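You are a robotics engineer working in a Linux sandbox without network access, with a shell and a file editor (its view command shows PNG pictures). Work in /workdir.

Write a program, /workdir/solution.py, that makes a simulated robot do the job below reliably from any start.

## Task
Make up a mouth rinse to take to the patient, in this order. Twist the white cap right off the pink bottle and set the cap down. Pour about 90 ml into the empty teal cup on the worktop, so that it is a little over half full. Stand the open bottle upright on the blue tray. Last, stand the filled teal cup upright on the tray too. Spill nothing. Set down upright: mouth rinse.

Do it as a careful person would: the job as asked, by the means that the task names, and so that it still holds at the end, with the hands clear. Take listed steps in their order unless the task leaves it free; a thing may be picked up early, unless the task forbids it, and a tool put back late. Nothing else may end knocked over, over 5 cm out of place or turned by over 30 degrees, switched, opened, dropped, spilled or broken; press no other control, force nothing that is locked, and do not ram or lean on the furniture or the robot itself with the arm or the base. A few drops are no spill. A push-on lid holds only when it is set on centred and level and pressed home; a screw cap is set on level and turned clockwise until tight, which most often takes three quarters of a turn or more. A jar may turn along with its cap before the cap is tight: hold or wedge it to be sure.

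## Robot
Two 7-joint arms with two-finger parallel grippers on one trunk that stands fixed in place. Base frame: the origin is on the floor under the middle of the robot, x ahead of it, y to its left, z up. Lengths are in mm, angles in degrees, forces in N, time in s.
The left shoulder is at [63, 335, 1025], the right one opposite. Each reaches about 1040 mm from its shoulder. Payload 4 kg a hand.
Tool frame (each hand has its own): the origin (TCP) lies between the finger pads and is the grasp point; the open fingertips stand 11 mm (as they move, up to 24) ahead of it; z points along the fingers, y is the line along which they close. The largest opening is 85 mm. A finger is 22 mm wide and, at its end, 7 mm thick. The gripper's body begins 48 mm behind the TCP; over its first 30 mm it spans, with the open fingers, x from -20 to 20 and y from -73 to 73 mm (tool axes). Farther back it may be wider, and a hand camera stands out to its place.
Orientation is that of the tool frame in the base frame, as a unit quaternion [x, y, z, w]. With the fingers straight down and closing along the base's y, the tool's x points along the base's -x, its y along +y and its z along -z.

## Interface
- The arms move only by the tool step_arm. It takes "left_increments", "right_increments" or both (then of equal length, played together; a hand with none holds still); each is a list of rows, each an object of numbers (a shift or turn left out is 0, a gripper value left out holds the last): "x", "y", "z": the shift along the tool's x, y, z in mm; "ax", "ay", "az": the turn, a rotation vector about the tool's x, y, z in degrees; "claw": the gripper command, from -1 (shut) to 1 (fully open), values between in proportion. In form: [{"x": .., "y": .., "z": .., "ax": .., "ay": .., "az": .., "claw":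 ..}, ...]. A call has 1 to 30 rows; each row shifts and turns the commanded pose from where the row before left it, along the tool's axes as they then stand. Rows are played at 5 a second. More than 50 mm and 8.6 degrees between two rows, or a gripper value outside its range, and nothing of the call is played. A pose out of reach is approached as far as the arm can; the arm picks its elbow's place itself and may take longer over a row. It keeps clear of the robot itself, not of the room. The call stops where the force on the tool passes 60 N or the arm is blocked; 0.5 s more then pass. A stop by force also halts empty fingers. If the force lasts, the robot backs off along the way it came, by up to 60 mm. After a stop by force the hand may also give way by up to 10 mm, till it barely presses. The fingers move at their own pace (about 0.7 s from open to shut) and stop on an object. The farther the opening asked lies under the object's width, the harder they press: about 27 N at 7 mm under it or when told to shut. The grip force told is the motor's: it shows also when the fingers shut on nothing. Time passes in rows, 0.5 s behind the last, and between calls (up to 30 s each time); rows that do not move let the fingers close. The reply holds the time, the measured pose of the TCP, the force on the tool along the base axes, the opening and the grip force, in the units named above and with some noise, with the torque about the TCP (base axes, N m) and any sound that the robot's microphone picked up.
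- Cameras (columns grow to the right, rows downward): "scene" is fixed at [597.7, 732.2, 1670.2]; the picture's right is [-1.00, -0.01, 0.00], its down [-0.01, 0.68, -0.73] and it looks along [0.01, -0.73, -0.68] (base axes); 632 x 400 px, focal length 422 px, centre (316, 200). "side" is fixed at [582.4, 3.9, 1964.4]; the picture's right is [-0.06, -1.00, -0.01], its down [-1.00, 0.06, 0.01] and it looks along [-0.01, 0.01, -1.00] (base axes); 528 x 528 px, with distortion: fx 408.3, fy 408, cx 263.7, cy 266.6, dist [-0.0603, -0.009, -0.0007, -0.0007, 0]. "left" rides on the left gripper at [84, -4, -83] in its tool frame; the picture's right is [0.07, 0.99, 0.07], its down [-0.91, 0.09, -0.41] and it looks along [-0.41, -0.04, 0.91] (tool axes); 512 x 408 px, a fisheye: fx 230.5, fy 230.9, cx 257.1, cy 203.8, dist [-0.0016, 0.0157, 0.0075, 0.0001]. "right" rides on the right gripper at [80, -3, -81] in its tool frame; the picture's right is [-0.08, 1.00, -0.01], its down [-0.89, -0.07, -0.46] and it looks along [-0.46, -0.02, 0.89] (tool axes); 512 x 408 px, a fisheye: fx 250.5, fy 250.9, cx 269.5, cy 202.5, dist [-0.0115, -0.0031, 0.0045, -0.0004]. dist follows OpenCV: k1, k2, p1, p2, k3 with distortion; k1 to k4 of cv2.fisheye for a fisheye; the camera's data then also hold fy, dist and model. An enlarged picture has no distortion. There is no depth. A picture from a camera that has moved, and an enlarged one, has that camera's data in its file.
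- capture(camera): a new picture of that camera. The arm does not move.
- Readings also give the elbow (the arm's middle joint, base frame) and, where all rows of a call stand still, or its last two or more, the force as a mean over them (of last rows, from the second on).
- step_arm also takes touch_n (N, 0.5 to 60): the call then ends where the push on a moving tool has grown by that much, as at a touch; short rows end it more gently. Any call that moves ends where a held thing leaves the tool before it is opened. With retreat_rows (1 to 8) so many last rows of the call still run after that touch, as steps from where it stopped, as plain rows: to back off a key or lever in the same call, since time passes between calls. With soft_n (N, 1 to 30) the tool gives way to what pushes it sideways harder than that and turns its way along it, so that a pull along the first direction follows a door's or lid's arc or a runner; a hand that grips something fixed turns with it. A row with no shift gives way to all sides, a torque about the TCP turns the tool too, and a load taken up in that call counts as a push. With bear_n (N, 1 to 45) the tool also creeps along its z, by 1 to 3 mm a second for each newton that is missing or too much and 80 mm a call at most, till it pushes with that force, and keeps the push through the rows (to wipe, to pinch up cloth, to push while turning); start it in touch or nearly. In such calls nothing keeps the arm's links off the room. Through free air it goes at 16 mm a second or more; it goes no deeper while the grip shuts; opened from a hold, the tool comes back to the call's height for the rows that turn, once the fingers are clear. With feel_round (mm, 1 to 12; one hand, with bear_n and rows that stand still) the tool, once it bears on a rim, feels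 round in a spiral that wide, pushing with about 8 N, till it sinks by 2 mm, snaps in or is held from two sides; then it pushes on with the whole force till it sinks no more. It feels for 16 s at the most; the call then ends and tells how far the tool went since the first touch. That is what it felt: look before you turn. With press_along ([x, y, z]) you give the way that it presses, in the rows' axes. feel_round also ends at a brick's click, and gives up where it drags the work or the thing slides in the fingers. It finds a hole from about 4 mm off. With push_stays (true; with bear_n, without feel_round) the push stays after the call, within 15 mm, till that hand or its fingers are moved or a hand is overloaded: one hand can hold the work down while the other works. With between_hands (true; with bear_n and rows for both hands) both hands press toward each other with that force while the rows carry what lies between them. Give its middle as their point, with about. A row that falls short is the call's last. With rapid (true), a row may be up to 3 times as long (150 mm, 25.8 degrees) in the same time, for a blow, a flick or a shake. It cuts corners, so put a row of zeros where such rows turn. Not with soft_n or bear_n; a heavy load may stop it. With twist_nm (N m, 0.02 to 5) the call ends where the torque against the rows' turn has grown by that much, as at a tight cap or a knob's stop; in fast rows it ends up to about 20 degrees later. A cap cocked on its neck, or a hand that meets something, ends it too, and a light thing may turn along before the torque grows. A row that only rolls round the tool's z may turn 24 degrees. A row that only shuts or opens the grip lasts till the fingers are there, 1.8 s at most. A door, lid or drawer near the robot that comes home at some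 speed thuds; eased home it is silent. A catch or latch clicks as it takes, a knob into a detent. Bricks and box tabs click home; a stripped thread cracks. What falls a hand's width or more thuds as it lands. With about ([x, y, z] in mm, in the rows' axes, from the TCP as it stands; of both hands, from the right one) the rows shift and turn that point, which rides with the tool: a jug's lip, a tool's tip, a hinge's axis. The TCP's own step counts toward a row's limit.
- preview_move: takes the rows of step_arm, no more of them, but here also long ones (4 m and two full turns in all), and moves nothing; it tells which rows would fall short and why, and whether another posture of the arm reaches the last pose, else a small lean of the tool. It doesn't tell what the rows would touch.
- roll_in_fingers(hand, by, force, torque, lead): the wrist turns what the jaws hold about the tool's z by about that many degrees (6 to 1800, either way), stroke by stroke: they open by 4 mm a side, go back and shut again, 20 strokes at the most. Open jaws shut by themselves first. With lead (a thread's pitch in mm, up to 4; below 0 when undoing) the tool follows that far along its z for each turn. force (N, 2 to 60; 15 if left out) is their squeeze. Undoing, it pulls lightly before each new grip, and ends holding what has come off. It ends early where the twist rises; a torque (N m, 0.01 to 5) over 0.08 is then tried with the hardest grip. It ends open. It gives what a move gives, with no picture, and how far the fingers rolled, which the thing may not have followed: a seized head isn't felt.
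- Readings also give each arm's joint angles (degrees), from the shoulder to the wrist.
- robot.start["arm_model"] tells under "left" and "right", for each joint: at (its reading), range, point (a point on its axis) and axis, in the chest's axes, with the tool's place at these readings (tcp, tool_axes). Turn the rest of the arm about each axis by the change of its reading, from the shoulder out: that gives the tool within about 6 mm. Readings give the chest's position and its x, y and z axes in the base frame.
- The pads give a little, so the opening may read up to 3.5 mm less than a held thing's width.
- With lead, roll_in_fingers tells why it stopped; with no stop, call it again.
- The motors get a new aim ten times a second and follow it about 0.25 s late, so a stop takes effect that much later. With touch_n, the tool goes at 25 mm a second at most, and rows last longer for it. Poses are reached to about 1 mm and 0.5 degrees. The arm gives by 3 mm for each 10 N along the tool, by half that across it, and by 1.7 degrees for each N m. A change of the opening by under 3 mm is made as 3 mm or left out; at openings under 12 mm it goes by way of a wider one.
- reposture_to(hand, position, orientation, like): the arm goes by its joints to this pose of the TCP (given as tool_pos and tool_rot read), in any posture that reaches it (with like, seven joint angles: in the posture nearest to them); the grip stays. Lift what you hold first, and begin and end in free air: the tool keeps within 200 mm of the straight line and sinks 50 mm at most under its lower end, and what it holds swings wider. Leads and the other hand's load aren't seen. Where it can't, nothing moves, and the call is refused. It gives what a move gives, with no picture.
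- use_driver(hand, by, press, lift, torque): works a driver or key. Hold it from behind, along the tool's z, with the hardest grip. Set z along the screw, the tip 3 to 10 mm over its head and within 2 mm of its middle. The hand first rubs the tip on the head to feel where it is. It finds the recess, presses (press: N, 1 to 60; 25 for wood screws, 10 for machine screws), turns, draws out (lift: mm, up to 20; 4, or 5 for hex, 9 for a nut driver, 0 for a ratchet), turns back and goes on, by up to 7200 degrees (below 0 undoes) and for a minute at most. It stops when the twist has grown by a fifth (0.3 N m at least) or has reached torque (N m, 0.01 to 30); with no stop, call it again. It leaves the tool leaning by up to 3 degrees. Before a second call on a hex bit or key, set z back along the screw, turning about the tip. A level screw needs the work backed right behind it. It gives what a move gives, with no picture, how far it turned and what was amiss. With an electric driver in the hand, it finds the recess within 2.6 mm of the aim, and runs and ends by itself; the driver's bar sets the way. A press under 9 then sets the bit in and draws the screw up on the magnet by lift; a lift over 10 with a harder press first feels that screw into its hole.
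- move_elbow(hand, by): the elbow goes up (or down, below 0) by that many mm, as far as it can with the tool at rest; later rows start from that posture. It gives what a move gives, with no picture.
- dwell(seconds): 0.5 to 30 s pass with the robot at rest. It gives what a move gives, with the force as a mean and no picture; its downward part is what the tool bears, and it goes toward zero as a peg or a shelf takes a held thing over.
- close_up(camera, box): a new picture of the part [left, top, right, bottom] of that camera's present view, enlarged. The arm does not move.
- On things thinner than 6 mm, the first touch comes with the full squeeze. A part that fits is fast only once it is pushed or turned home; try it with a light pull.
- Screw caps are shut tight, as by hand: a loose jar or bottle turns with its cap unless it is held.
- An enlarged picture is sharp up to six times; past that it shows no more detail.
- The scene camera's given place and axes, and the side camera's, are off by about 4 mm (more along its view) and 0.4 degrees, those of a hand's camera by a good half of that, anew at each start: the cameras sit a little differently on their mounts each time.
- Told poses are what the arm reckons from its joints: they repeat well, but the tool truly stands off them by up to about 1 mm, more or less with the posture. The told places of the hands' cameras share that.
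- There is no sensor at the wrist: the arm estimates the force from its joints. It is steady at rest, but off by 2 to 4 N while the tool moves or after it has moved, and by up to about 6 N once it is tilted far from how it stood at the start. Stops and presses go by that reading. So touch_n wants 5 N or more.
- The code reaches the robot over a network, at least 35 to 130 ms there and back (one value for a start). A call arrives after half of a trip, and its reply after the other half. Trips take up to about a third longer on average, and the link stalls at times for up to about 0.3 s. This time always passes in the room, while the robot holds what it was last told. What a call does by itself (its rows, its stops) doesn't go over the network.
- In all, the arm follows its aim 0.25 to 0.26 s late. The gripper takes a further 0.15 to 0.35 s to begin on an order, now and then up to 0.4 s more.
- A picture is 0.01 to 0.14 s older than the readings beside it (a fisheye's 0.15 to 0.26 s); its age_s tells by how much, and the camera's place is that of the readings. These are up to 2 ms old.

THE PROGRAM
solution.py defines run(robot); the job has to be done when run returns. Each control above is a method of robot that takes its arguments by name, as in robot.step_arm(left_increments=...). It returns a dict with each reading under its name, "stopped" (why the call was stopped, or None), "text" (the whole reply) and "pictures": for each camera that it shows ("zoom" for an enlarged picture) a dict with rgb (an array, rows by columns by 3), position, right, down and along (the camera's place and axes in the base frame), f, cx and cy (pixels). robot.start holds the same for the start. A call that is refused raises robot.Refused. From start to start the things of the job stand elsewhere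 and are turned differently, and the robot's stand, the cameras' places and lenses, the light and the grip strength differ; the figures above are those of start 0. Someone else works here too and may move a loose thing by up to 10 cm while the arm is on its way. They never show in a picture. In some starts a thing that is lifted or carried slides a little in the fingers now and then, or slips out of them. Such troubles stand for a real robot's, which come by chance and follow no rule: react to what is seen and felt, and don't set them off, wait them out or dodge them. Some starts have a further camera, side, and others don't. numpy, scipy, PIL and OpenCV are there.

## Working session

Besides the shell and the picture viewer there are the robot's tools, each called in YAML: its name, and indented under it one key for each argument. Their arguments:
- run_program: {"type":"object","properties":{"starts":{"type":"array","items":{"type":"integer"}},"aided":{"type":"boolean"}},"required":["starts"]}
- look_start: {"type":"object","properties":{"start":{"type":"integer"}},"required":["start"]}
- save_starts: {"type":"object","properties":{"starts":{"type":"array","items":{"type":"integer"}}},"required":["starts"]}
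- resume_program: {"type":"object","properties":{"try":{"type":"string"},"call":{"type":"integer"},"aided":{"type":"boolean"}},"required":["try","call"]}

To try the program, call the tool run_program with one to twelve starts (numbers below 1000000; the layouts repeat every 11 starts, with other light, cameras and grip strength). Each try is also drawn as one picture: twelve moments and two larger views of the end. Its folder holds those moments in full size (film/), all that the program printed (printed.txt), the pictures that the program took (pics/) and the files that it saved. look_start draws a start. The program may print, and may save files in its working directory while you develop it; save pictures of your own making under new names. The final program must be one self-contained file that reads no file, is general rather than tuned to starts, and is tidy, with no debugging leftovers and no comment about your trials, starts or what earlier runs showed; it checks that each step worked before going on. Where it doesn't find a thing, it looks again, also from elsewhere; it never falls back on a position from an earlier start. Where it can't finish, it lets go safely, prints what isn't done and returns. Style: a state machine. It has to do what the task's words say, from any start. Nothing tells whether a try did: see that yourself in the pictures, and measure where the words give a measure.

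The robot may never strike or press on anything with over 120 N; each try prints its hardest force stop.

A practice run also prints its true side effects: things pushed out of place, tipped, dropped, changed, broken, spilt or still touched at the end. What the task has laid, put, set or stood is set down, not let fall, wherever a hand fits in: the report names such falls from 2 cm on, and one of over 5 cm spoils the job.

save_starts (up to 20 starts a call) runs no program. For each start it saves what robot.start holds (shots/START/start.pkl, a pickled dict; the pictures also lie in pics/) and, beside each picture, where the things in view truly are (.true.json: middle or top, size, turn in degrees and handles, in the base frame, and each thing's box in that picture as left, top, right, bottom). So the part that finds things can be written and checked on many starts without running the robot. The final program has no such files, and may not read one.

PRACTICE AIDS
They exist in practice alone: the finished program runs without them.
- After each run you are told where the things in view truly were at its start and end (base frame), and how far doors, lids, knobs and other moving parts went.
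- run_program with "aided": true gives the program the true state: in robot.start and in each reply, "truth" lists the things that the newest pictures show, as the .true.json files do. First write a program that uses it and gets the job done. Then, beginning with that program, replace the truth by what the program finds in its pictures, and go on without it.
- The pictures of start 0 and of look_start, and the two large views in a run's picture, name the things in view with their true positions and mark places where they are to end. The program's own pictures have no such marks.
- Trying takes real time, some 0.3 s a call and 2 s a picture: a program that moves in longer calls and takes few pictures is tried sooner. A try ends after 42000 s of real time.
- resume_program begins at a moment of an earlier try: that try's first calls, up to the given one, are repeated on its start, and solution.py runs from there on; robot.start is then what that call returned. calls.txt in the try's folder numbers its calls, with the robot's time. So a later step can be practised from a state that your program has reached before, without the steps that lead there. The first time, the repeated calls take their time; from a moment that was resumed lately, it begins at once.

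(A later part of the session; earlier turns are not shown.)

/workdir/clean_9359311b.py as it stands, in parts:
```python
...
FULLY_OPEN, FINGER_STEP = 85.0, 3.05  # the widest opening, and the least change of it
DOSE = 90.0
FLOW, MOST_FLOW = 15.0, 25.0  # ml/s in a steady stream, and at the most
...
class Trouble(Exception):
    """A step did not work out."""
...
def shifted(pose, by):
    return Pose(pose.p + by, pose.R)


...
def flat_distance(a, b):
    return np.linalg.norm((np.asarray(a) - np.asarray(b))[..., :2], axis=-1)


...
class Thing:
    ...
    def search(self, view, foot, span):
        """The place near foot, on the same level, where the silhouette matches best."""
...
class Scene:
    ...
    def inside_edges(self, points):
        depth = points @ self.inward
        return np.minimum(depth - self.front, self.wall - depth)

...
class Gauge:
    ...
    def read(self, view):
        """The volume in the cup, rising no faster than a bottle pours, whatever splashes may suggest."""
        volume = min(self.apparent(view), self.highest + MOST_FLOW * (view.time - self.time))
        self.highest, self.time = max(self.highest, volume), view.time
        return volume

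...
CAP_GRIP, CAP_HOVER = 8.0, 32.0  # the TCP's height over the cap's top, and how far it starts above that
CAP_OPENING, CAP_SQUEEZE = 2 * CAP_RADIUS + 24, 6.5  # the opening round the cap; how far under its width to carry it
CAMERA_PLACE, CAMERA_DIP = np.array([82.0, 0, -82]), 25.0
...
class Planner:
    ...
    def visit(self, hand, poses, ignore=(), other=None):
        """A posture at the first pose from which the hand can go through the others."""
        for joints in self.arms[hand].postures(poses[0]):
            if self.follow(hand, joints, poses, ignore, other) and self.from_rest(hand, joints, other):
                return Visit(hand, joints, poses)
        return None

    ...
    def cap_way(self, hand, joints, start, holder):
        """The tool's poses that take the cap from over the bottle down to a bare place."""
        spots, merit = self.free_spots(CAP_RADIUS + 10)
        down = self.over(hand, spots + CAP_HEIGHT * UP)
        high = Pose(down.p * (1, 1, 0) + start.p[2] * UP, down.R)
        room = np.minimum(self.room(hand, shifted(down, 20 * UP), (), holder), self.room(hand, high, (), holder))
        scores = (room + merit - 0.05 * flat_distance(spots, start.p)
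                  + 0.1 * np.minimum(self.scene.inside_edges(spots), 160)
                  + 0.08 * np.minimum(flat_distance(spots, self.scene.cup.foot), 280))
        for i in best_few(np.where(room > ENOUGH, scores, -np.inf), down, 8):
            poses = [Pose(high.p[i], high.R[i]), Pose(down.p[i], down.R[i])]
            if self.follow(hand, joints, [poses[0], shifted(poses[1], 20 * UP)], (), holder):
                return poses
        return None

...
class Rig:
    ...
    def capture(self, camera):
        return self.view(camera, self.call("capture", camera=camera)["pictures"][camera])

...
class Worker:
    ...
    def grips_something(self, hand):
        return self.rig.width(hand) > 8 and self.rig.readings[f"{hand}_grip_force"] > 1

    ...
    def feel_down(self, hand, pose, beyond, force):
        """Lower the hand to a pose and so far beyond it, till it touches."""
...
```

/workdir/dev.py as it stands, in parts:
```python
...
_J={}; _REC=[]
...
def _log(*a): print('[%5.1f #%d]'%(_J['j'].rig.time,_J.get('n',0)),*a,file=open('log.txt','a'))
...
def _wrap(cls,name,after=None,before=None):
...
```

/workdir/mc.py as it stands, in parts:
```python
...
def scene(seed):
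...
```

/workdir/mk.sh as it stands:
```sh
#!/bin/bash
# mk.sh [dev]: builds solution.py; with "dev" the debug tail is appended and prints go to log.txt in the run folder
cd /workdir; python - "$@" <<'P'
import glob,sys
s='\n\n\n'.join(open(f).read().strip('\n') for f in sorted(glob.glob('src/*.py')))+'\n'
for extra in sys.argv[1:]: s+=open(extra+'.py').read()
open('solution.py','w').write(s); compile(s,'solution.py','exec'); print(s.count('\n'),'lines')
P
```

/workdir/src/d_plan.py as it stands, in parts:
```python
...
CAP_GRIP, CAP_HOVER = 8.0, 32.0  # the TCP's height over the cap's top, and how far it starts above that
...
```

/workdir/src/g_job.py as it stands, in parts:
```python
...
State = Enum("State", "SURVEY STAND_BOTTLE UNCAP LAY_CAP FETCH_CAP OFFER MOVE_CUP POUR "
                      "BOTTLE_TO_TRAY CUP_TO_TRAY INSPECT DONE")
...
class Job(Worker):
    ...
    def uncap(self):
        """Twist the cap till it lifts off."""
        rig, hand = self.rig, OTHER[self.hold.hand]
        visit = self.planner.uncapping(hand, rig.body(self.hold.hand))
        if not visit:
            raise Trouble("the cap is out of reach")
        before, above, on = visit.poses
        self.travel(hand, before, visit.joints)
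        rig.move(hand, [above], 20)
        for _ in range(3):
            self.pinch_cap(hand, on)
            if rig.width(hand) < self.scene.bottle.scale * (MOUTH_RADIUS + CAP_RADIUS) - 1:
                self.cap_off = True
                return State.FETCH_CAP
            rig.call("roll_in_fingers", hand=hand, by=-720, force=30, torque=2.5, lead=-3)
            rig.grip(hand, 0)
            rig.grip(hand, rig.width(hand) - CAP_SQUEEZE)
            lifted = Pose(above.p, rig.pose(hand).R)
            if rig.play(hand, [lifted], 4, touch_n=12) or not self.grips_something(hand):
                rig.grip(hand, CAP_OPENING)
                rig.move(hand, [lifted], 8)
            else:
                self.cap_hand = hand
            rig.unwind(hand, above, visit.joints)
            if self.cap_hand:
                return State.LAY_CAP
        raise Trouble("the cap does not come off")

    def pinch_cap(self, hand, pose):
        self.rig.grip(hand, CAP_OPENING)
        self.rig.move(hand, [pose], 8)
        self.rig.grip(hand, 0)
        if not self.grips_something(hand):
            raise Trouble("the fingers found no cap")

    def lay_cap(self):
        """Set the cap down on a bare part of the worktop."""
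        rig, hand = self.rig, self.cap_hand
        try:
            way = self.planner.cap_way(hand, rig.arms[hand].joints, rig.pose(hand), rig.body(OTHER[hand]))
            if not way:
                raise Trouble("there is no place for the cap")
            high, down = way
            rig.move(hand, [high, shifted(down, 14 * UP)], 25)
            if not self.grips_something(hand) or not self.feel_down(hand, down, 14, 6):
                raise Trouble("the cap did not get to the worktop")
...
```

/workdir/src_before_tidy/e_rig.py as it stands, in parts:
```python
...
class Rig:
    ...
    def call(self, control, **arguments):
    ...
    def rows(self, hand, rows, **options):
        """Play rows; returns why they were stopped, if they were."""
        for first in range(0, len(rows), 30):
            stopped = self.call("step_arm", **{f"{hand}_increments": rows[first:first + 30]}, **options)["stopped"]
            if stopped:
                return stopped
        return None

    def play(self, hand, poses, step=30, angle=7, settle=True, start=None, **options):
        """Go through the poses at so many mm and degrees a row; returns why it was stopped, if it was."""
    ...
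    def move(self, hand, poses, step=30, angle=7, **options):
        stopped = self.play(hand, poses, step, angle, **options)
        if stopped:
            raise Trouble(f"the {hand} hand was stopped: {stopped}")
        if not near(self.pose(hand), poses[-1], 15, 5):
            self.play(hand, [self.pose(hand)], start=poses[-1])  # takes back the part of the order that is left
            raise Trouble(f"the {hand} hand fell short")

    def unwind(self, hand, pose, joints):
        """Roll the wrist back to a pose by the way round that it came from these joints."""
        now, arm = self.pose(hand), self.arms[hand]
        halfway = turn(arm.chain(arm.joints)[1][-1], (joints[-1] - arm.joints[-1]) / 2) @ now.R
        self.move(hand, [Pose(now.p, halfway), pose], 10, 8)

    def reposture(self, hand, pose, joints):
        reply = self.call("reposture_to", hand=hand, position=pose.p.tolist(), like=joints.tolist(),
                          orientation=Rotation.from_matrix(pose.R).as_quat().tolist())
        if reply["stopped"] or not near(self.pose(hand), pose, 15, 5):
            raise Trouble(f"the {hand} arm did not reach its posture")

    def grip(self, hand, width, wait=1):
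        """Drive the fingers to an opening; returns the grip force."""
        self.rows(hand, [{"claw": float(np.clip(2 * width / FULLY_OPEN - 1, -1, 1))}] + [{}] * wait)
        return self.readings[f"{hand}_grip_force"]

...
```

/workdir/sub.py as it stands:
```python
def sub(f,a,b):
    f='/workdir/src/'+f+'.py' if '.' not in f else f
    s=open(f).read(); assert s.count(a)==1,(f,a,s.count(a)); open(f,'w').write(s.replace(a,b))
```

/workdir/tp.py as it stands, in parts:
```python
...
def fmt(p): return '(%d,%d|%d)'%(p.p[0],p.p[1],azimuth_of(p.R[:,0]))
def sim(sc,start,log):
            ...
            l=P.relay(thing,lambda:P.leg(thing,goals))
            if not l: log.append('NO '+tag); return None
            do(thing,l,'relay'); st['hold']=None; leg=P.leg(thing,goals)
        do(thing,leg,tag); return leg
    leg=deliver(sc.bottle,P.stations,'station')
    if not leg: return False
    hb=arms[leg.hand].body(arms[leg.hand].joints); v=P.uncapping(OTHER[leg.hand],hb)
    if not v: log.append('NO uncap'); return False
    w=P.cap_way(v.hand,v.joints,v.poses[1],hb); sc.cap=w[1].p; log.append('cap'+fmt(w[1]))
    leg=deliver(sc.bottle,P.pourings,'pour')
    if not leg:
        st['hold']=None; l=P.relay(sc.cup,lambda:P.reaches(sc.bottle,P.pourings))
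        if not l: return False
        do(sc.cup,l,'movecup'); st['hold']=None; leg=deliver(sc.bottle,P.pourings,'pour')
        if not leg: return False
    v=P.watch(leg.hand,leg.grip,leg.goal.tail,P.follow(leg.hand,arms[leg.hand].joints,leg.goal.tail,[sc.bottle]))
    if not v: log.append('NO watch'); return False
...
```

```bash
cd /workdir; python - <<'E'
import glob,re
out=[]
for f in sorted(glob.glob('runs/04[1-9]*/log.txt')):
    L=open(f).read().split('\n')
    for i,l in enumerate(L):
        if '== lay_cap' in l and 'touch' in L[i+1]: out.append(f.split('/')[1].replace('_start',':')+'='+re.search(r'dz (\S+)',L[i+1])[1])
print(len(out),' '.join(out))
E
cat > solution.py <<'E'
import numpy as np
from scipy.spatial.transform import Rotation
def to(robot,s,p,step=24,**k):
    d=np.array(p)-s['right_tool_pos']; n=int(np.linalg.norm(d)/step)+1
    v=d/n@Rotation.from_quat(s['right_tool_rot']).as_matrix()
    return robot.step_arm(right_increments=[dict(zip('xyz',map(float,v)))]*n+[{}],**k)
def claw(robot,w): return robot.step_arm(right_increments=[{'claw':w/42.5-1},{}])
def run(robot):
    s=claw(robot,55); p=s['right_tool_pos']; print(robot.start['right_tool_pos'],robot.start['right_width'],robot.start['text'][-400:])
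    s=to(robot,s,[p[0],p[1],1090]); s=to(robot,s,[630,-231,1090])
    r=robot.capture(camera='right'); b=[t for t in r['truth'] if 'mouth' in t['name']][0]; print(b)
    for h in (200,197,195,193,191,189,187,185,183):
        s=to(robot,s,[630,-231,b['foot_top_z'][0]+h],8); s=claw(robot,0); print(h,s['right_tool_pos'],s['right_width'],s['right_grip_force'],s['right_ft_force'],s['stopped'])
        robot.capture(camera='left'); s=claw(robot,55)
E
```

```text
66 041:16=1.2 041:25=0.9 041:26=2.4 041:27=3.1 041:28=1.7 041:29=3.1 041:30=2.9 041:31=2.9 041:32=3.2 041:33=-0.1 041:34=3.3 041:35=1.5 043:16=4.5 044:11=10.5 044:16=1.4 044:25=0.6 044:29=9.5 044:30=3.6 044:4=1.1 045:25=0.9 045:30=3.0 045:36=3.3 045:37=2.3 045:38=2.0 045:39=2.1 045:40=2.8 045:41=2.4 045:42=2.7 045:43=2.8 046:30=3.7 046:37=2.2 046:43=3.1 046:44=4.6 046:45=2.1 046:46=2.2 046:47=0.3 046:48=2.1 046:49=4.2 046:50=3.7 046:51=2.0 046:52=1.5 047:30=3.0 047:37=1.9 047:43=2.8 047:44=14.6 047:45=2.4 047:46=3.2 047:47=0.5 047:48=2.3 047:49=4.0 047:50=2.6 047:51=1.7 047:52=1.1 048:53=2.2 048:54=3.2 048:55=3.7 048:56=3.4 048:57=1.6 048:58=6.9 049:54=3.1 049:55=4.6 049:59=4.0 049:60=3.8 049:61=3.0 049:62=1.4 049:63=0.5
```

resume_program:
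  try: "051_start7779"
  call: 74
  aided: true

```text
start 7779: the program crashed; ended at 118 s after 4 calls; force stops 0; side effects: rinse bottle is still touched; picture: runs/054_start7779/film.png
truly, at the start (base frame, mm): mouth rinse bottle middle [834.0, -225.0, 944.0], turned 22.0 degrees; rinse cup middle [603.0, -11.0, 891.0], turned -23.0 degrees; instrument tray middle [844.0, 337.0, 859.0], turned -133.0 degrees
truly, at the end (base frame, mm): 
truly, parts that move: deep cabinet top drawer slides from 0 (shut) to 360 (open) mm: 0 at the start, 0 to 0 on the way, 0 at the end
[579.6, -559.4, 1085.4] 23.1 p_force: 0.1
right_joint angles: [-21.6, 37.3, 6.1, 46.1, -3.9, 96.7, 3.1]
right_elbow: [295.9, -429.1, 1359.0]
right joints allow a turn about the tool's z of: [190.0, -190.0]
chest position: [-0.2, 0.0, 1024.9]
chest axes: [[1.0, 0.0, -0.0001], [0.0, 1.0, 0.0], [0.0001, 0.0, 1.0]]
heard: thud
stopped in row 14 (right hand): the held thing left the tool; the commanded pose is now the measured one
Traceback (most recent call last):
  File "solution.py", line 11, in run
    r=robot.capture(camera='right'); b=[t for t in r['truth'] if 'mouth' in t['name']][0]; print(b)
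                                       ~~~~~~~~~~~~~~~~~~~~~~~~~~~~~~~~~~~~~~~~~~~~~~~^^^
IndexError: list index out of range
```

```bash
cd /workdir; sed -i "/r=robot.capture(camera='right'); b=/d; s/b\['foot_top_z'\]\[0\]+h/850+h/; s/,robot.start\['text'\]\[-400:\]//" solution.py; cat solution.py | tail -7
```

```text
def claw(robot,w): return robot.step_arm(right_increments=[{'claw':w/42.5-1},{}])
def run(robot):
    s=claw(robot,55); p=s['right_tool_pos']; print(robot.start['right_tool_pos'],robot.start['right_width'])
    s=to(robot,s,[p[0],p[1],1090]); s=to(robot,s,[630,-231,1090])
    for h in (200,197,195,193,191,189,187,185,183):
        s=to(robot,s,[630,-231,850+h],8); s=claw(robot,0); print(h,s['right_tool_pos'],s['right_width'],s['right_grip_force'],s['right_ft_force'],s['stopped'])
        robot.capture(camera='left'); s=claw(robot,55)
```

resume_program:
  try: "051_start7779"
  call: 74
  aided: true

```text
start 7779: the program ran to its end; ended at 163 s after 39 calls; force stops 0; side effects: rinse bottle is still touched; picture: runs/055_start7779/film.png
truly, at the start (base frame, mm): mouth rinse bottle middle [834.0, -225.0, 944.0], turned 22.0 degrees; rinse cup middle [603.0, -11.0, 891.0], turned -23.0 degrees; instrument tray middle [844.0, 337.0, 859.0], turned -133.0 degrees
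truly, at the end (base frame, mm): mouth rinse bottle middle [631.0, -232.0, 944.0], turned 3.0 degrees; rinse cup middle [603.0, -11.0, 891.0], turned -23.0 degrees; instrument tray middle [844.0, 337.0, 859.0], turned -133.0 degrees; rinse cup middle [707.0, -486.0, 891.0], turned -95.0 degrees; deep cabinet top drawer middle [679.0, -187.0, 576.0], slid to 0.0 (shut 0.0, open 360.0); lid middle [574.0, -611.0, 858.0], turned 150.0 degrees
truly, parts that move: deep cabinet top drawer slides from 0 (shut) to 360 (open) mm: 0 at the start, 0 to 0 on the way, 0 at the end
[570.4, -620.0, 889.7] 30.4
200 [630.1, -230.5, 1051.0] 25.1 85.4 [-2.6, -1.8, 0.3] None
197 [630.0, -231.0, 1047.4] 25.1 85.8 [-2.2, -2.4, 0.7] None
195 [629.3, -231.1, 1044.9] 25.1 85.7 [-2.8, -0.7, 0.5] None
193 [630.9, -231.4, 1045.3] 25.1 85.9 [-3.8, -1.8, 5.4] None
191 [630.2, -231.5, 1045.0] 25.7 85.6 [0.5, -0.5, 4.0] None
189 [630.0, -231.6, 1042.0] 28.4 86.0 [-1.9, -0.2, 4.3] None
187 [629.7, -230.8, 1037.5] 33.3 85.3 [-0.8, -0.8, 3.8] None
185 [630.0, -231.1, 1037.9] 32.3 85.3 [-0.8, -0.8, 3.6] None
183 [630.2, -231.3, 1036.0] 34.3 82.5 [-2.3, -0.7, 4.3] None
```

```bash
cd /workdir; rm -rf src_v1; cp -r src src_v1; python - <<'E'
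from sub import sub
s=open('src/e_rig.py').read(); a=s.index('    def unwind('); b=s.index('    def reposture(')
sub('e_rig',s[a:b],'''    def unwind(self, hand, joints):
        """Roll the wrist back to where it stood at these joints."""
        arm = self.arms[hand]
        angle = float((joints[-1] - arm.joints[-1]) * arm.axes[-1] @ arm.tool[:, 2])
        count = int(abs(angle) / 20) + 1
        stopped = self.rows(hand, [{"az": angle / count}] * count + [{}])
        if stopped:
            raise Trouble(f"the {hand} wrist was stopped: {stopped}")

''')
s=open('src/g_job.py').read(); a=s.index('        rig.move(hand, [above], 20)\n'); b=s.index('    def pinch_cap(')
sub('g_job',s[a:b],'''        for _ in range(3):
            rig.move(hand, [above], 20)
            self.pinch_cap(hand, on)
            if rig.width(hand) < self.scene.bottle.scale * (MOUTH_RADIUS + CAP_RADIUS) - 1:
                self.cap_off = True
                return State.FETCH_CAP
            self.deepen_pinch(hand, above, on)
            rig.call("roll_in_fingers", hand=hand, by=-720, force=30, torque=2.5, lead=-3)
            rig.grip(hand, 0)
            rig.grip(hand, rig.width(hand) - CAP_SQUEEZE)
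            lifted = Pose(above.p, rig.pose(hand).R)
            if rig.play(hand, [lifted], 4, touch_n=12) or not self.grips_something(hand):
                rig.grip(hand, CAP_OPENING)
                rig.move(hand, [lifted], 8)
            else:
                self.cap_hand = hand
            rig.unwind(hand, visit.joints)
            if self.cap_hand:
                return State.LAY_CAP
        raise Trouble("the cap does not come off")

    def deepen_pinch(self, hand, above, on):
        """Feel the cap's top with shut fingers, then grip its whole height but not the wider collar under it."""
        rig, width = self.rig, self.rig.width(hand)
        rig.grip(hand, CAP_OPENING)
        rig.move(hand, [above], 8)
        rig.grip(hand, 0)
        touched = self.feel_down(hand, shifted(on, (FINGER_TIP - CAP_GRIP) * UP), 9, 6)
        deep = shifted(on, (rig.pose(hand).p[2] - CAP_COVER * self.scene.bottle.scale - on.p[2]) * UP)
        rig.move(hand, [above], 8)
        for pose in (deep, on) if touched else (on,):
            self.pinch_cap(hand, pose)
            if rig.width(hand) < width + 1:
                return

''')
sub('d_plan','''CAP_OPENING, CAP_SQUEEZE =''','''CAP_COVER = CAP_HEIGHT + 2  # how far under the cap's top the fingertips reach to twist it
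CAP_OPENING, CAP_SQUEEZE =''')
sub('a_head','''DOSE = 90.0''','''FINGER_TIP = 24.0  # how far the shut fingers reach ahead of the TCP
DOSE = 90.0''')
sub('d_plan','room + merit - 0.05 * flat_distance(spots, start.p)','room + merit - 0.16 * flat_distance(spots, start.p)')
t=open('tp.py').read().replace("log.append('cap'+fmt(w[1]))","log.append('cap'+fmt(w[1])+' far=%d edge=%d'%(flat_distance(sc.cap,sc.bottle.foot),sc.inside_edges(sc.cap)))"); open('tp.py','w').write(t)
d=open('dev.py').read()
d=d.replace("def run(robot):","""def _lid(self,tag,hand):
    _J['dev']=True; r=self.rig.call('capture',camera=hand); _J['dev']=False; p=self.rig.pose(hand)
    _log(' lid',tag,[((t['centre']-p.p)@p.R).round(1) for t in r.get('truth') or [] if t['name']=='lid'],self.rig.width(hand),self.rig.readings[hand+'_ft_force'],self.rig.arms[hand].joints[-1])
_wrap(Job,'pinch_cap',lambda self,r,hand,pose:_lid(self,'pinch',hand))
_wrap(Job,'lay_cap',before=lambda self:_lid(self,'aloft',self.cap_hand))
_wrap(Worker,'feel_down',before=lambda self,hand,*a:hand==self.cap_hand and _lid(self,'down',hand))
def run(robot):""")
open('dev.py','w').write(d)
open('caponly.py','w').write("\n\nJob.offer=lambda self:State.DONE\n")
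E
./mk.sh dev caponly; (timeout 540 python mc.py 200 233 > mc_e.txt 2>&1 &) ; timeout 540 python mc.py 233 266 > mc_f.txt 2>&1; sleep 5; cat mc_e.txt mc_f.txt | awk '{print $3}' | sort | uniq -c; grep -oh 'far=[0-9]*' mc_e.txt mc_f.txt | cut -d= -f2 | sort -n | tr '\n' ' '; echo; grep -oh 'edge=[0-9]*' mc_e.txt mc_f.txt | cut -d= -f2 | sort -n | tr '\n' ' '; echo; for k in relay down: movecup L120 NOPARK; do echo $k $(cat mc_a.txt mc_b.txt | grep -c $k) $(cat mc_e.txt mc_f.txt | grep -c $k); done
```

```text
1991 lines
     63 True
123 123 123 134 134 134 134 134 142 150 150 150 152 152 152 152 152 152 152 152 152 152 152 152 152 152 152 152 152 161 161 161 161 161 161 161 180 180 180 182 182 182 182 182 182 182 182 182 182 182 182 182 182 189 189 212 234 271 276 300 300 330 360 
50 50 53 53 53 55 55 55 55 59 59 59 59 59 59 60 64 64 66 71 72 73 75 77 79 82 83 84 84 84 86 97 97 98 98 98 108 111 112 112 112 112 112 113 114 114 115 115 118 120 120 120 120 120 121 129 129 129 129 169 172 172 172 
relay 6 6
down: 6 6
movecup 4 4
L120 7 7
NOPARK 0 0
```

run_program:
  starts: [7779,16,29,11,44,58,30,61]
  aided: true

```text
start 7779: the program ran to its end; ended at 157 s after 103 calls; force stops 0; side effects: none; picture: runs/056_start7779/film.png
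truly, at the start (base frame, mm): mouth rinse bottle middle [834.0, -225.0, 944.0], turned 22.0 degrees; rinse cup middle [603.0, -11.0, 891.0], turned -23.0 degrees; instrument tray middle [844.0, 337.0, 859.0], turned -133.0 degrees
truly, at the end (base frame, mm): mouth rinse bottle middle [630.0, -232.0, 944.0], turned 3.0 degrees; rinse cup middle [603.0, -11.0, 891.0], turned -23.0 degrees; instrument tray middle [844.0, 337.0, 859.0], turned -133.0 degrees; lid middle [630.0, -380.0, 858.0], turned 168.0 degrees
truly, parts that move: surgical motor test button slides from 0 (shut) to 3 (open) mm: -0 at the start, -0 to -0 on the way, -0 at the end; deep cabinet top drawer slides from 0 (shut) to 360 (open) mm: 0 at the start, 0 to 0 on the way, 0 at the end
Not done: pouring 90 ml (the cup holds 0); standing the bottle on the tray; standing the cup on the tray

start 16: the program ran to its end; ended at 156 s after 115 calls; force stops 0; side effects: none; picture: runs/056_start16/film.png
truly, at the start (base frame, mm): mouth rinse bottle middle [926.0, -125.0, 958.0], turned 10.0 degrees; rinse cup middle [646.0, -153.0, 904.0], turned 153.0 degrees; instrument tray middle [726.0, 196.0, 873.0], turned -66.0 degrees
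truly, at the end (base frame, mm): mouth rinse bottle middle [572.0, -382.0, 958.0], turned -9.0 degrees; rinse cup middle [646.0, -153.0, 904.0], turned 153.0 degrees; instrument tray middle [726.0, 196.0, 873.0], turned -66.0 degrees; lid middle [602.0, -530.0, 872.0], turned 156.0 degrees
truly, parts that move: surgical motor test button slides from 0 (shut) to 3 (open) mm: -0 at the start, -0 to -0 on the way, -0 at the end; deep cabinet top drawer slides from 0 (shut) to 360 (open) mm: 0 at the start, 0 to 0 on the way, 0 at the end
Not done: pouring 90 ml (the cup holds 0); standing the bottle on the tray; standing the cup on the tray

start 29: the program ran to its end; ended at 161 s after 120 calls; force stops 0; side effects: none; picture: runs/056_start29/film.png
truly, at the start (base frame, mm): mouth rinse bottle middle [897.0, -261.0, 931.0], turned -33.0 degrees; rinse cup middle [650.0, -203.0, 879.0], turned 170.0 degrees; instrument tray middle [854.0, 320.0, 848.0], turned 79.0 degrees
truly, at the end (base frame, mm): mouth rinse bottle middle [600.0, 41.0, 931.0], turned -33.0 degrees; rinse cup middle [650.0, -203.0, 879.0], turned 170.0 degrees; instrument tray middle [854.0, 320.0, 848.0], turned 79.0 degrees
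truly, parts that move: surgical motor test button slides from 0 (shut) to 3 (open) mm: -0 at the start, -0 to -0 on the way, -0 at the end; surgical motor power switch turns from -25 (shut) to 25 (open) degrees: -25 at the start, -25 to -25 on the way, -25 at the end; deep cabinet top drawer slides from 0 (shut) to 351 (open) mm: 0 at the start, 0 to 0 on the way, 0 at the end; exam trolley top drawer slides from 0 (shut) to 302 (open) mm: 0 at the start, 0 to 0 on the way, 0 at the end; exam trolley fourth drawer slides from 0 (shut) to 302 (open) mm: 0 at the start, 0 to 0 on the way, 0 at the end; exam trolley third drawer slides from 0 (shut) to 302 (open) mm: 0 at the start, 0 to 0 on the way, 0 at the end
Not done: pouring 90 ml (the cup holds 0); standing the bottle on the tray; standing the cup on the tray

start 11: the program ran to its end; ended at 164 s after 127 calls; force stops 0; side effects: none; picture: runs/056_start11/film.png
truly, at the start (base frame, mm): mouth rinse bottle middle [904.0, -62.0, 979.0], turned -151.0 degrees; rinse cup middle [768.0, -129.0, 924.0], turned -26.0 degrees; instrument tray middle [794.0, 177.0, 892.0], turned -131.0 degrees
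truly, at the end (base frame, mm): mouth rinse bottle middle [629.0, -290.0, 979.0], turned -151.0 degrees; rinse cup middle [768.0, -129.0, 924.0], turned -26.0 degrees; instrument tray middle [794.0, 177.0, 892.0], turned -131.0 degrees; lid middle [602.0, -468.0, 891.0], turned 12.0 degrees
truly, parts that move: surgical motor test button slides from 0 (shut) to 3 (open) mm: -0 at the start, -0 to -0 on the way, -0 at the end; surgical motor power switch turns from -25 (shut) to 25 (open) degrees: -25 at the start, -25 to -25 on the way, -25 at the end; deep cabinet top drawer slides from 0 (shut) to 369 (open) mm: 0 at the start, 0 to 0 on the way, 0 at the end
Not done: pouring 90 ml (the cup holds 0); standing the bottle on the tray; standing the cup on the tray

start 44: the program ran to its end; ended at 162 s after 127 calls; force stops 0; side effects: none; picture: runs/056_start44/film.png
truly, at the start (base frame, mm): mouth rinse bottle middle [904.0, -62.0, 979.0], turned -151.0 degrees; rinse cup middle [768.0, -129.0, 924.0], turned -26.0 degrees; instrument tray middle [794.0, 177.0, 892.0], turned -131.0 degrees
truly, at the end (base frame, mm): mouth rinse bottle middle [627.0, -288.0, 979.0], turned -150.0 degrees; rinse cup middle [768.0, -129.0, 924.0], turned -26.0 degrees; instrument tray middle [794.0, 177.0, 892.0], turned -131.0 degrees; lid middle [629.0, -438.0, 891.0], turned 15.0 degrees
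truly, parts that move: surgical motor test button slides from 0 (shut) to 3 (open) mm: -0 at the start, -0 to -0 on the way, -0 at the end; surgical motor power switch turns from -25 (shut) to 25 (open) degrees: -25 at the start, -25 to -25 on the way, -25 at the end; deep cabinet top drawer slides from 0 (shut) to 369 (open) mm: 0 at the start, 0 to 0 on the way, 0 at the end
Not done: pouring 90 ml (the cup holds 0); standing the bottle on the tray; standing the cup on the tray

start 58: the program ran to its end; ended at 153 s after 101 calls; force stops 0; side effects: none; picture: runs/056_start58/film.png
truly, at the start (base frame, mm): mouth rinse bottle middle [661.0, -2.0, 935.0], turned 46.0 degrees; rinse cup middle [743.0, -354.0, 882.0], turned 27.0 degrees; instrument tray middle [775.0, 349.0, 851.0], turned -126.0 degrees; lid middle [661.0, -2.0, 1023.0], turned 116.0 degrees
truly, at the end (base frame, mm): mouth rinse bottle middle [630.0, -141.0, 935.0], turned 36.0 degrees; rinse cup middle [743.0, -354.0, 882.0], turned 27.0 degrees; instrument tray middle [775.0, 349.0, 851.0], turned -126.0 degrees; lid middle [600.0, -321.0, 850.0], turned -95.0 degrees
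truly, parts that move: surgical motor test button slides from 0 (shut) to 3 (open) mm: -0 at the start, -0 to -0 on the way, -0 at the end; exam trolley top drawer slides from 0 (shut) to 305 (open) mm: 0 at the start, 0 to 0 on the way, 0 at the end; deep cabinet top drawer slides from 0 (shut) to 354 (open) mm: 0 at the start, 0 to 0 on the way, 0 at the end
Not done: pouring 90 ml (the cup holds 0); standing the bottle on the tray; standing the cup on the tray

start 30: the program ran to its end; ended at 162 s after 104 calls; force stops 0; side effects: none; picture: runs/056_start30/film.png
truly, at the start (base frame, mm): mouth rinse bottle middle [716.0, 443.0, 978.0], turned 135.0 degrees; rinse cup middle [903.0, 519.0, 923.0], turned 157.0 degrees; instrument tray middle [550.0, 604.0, 891.0], turned -100.0 degrees; lid middle [716.0, 443.0, 1070.0], turned -145.0 degrees
truly, at the end (base frame, mm): mouth rinse bottle middle [601.0, 370.0, 978.0], turned 133.0 degrees; rinse cup middle [903.0, 519.0, 923.0], turned 157.0 degrees; instrument tray middle [550.0, 604.0, 891.0], turned -100.0 degrees; lid middle [393.0, 521.0, 890.0], turned 56.0 degrees
truly, parts that move: surgical motor test button slides from 0 (shut) to 3 (open) mm: -0 at the start, -0 to -0 on the way, -0 at the end
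Not done: pouring 90 ml (the cup holds 0); standing the bottle on the tray; standing the cup on the tray

start 61: the program ran to its end; ended at 191 s after 150 calls; force stops 0; side effects: none; picture: runs/056_start61/film.png
truly, at the start (base frame, mm): mouth rinse bottle middle [972.0, -37.0, 947.0], turned -137.0 degrees; rinse cup middle [842.0, -40.0, 894.0], turned 106.0 degrees; instrument tray middle [829.0, 194.0, 862.0], turned -137.0 degrees
truly, at the end (base frame, mm): mouth rinse bottle middle [630.0, -168.0, 947.0], turned -126.0 degrees; rinse cup middle [842.0, -40.0, 894.0], turned 106.0 degrees; instrument tray middle [829.0, 194.0, 862.0], turned -137.0 degrees; lid middle [630.0, -350.0, 861.0], turned 113.0 degrees
truly, parts that move: surgical motor test button slides from 0 (shut) to 3 (open) mm: -0 at the start, -0 to -0 on the way, -0 at the end; deep cabinet top drawer slides from 0 (shut) to 360 (open) mm: 0 at the start, 0 to 0 on the way, 0 at the end
Not done: pouring 90 ml (the cup holds 0); standing the bottle on the tray; standing the cup on the tray
```

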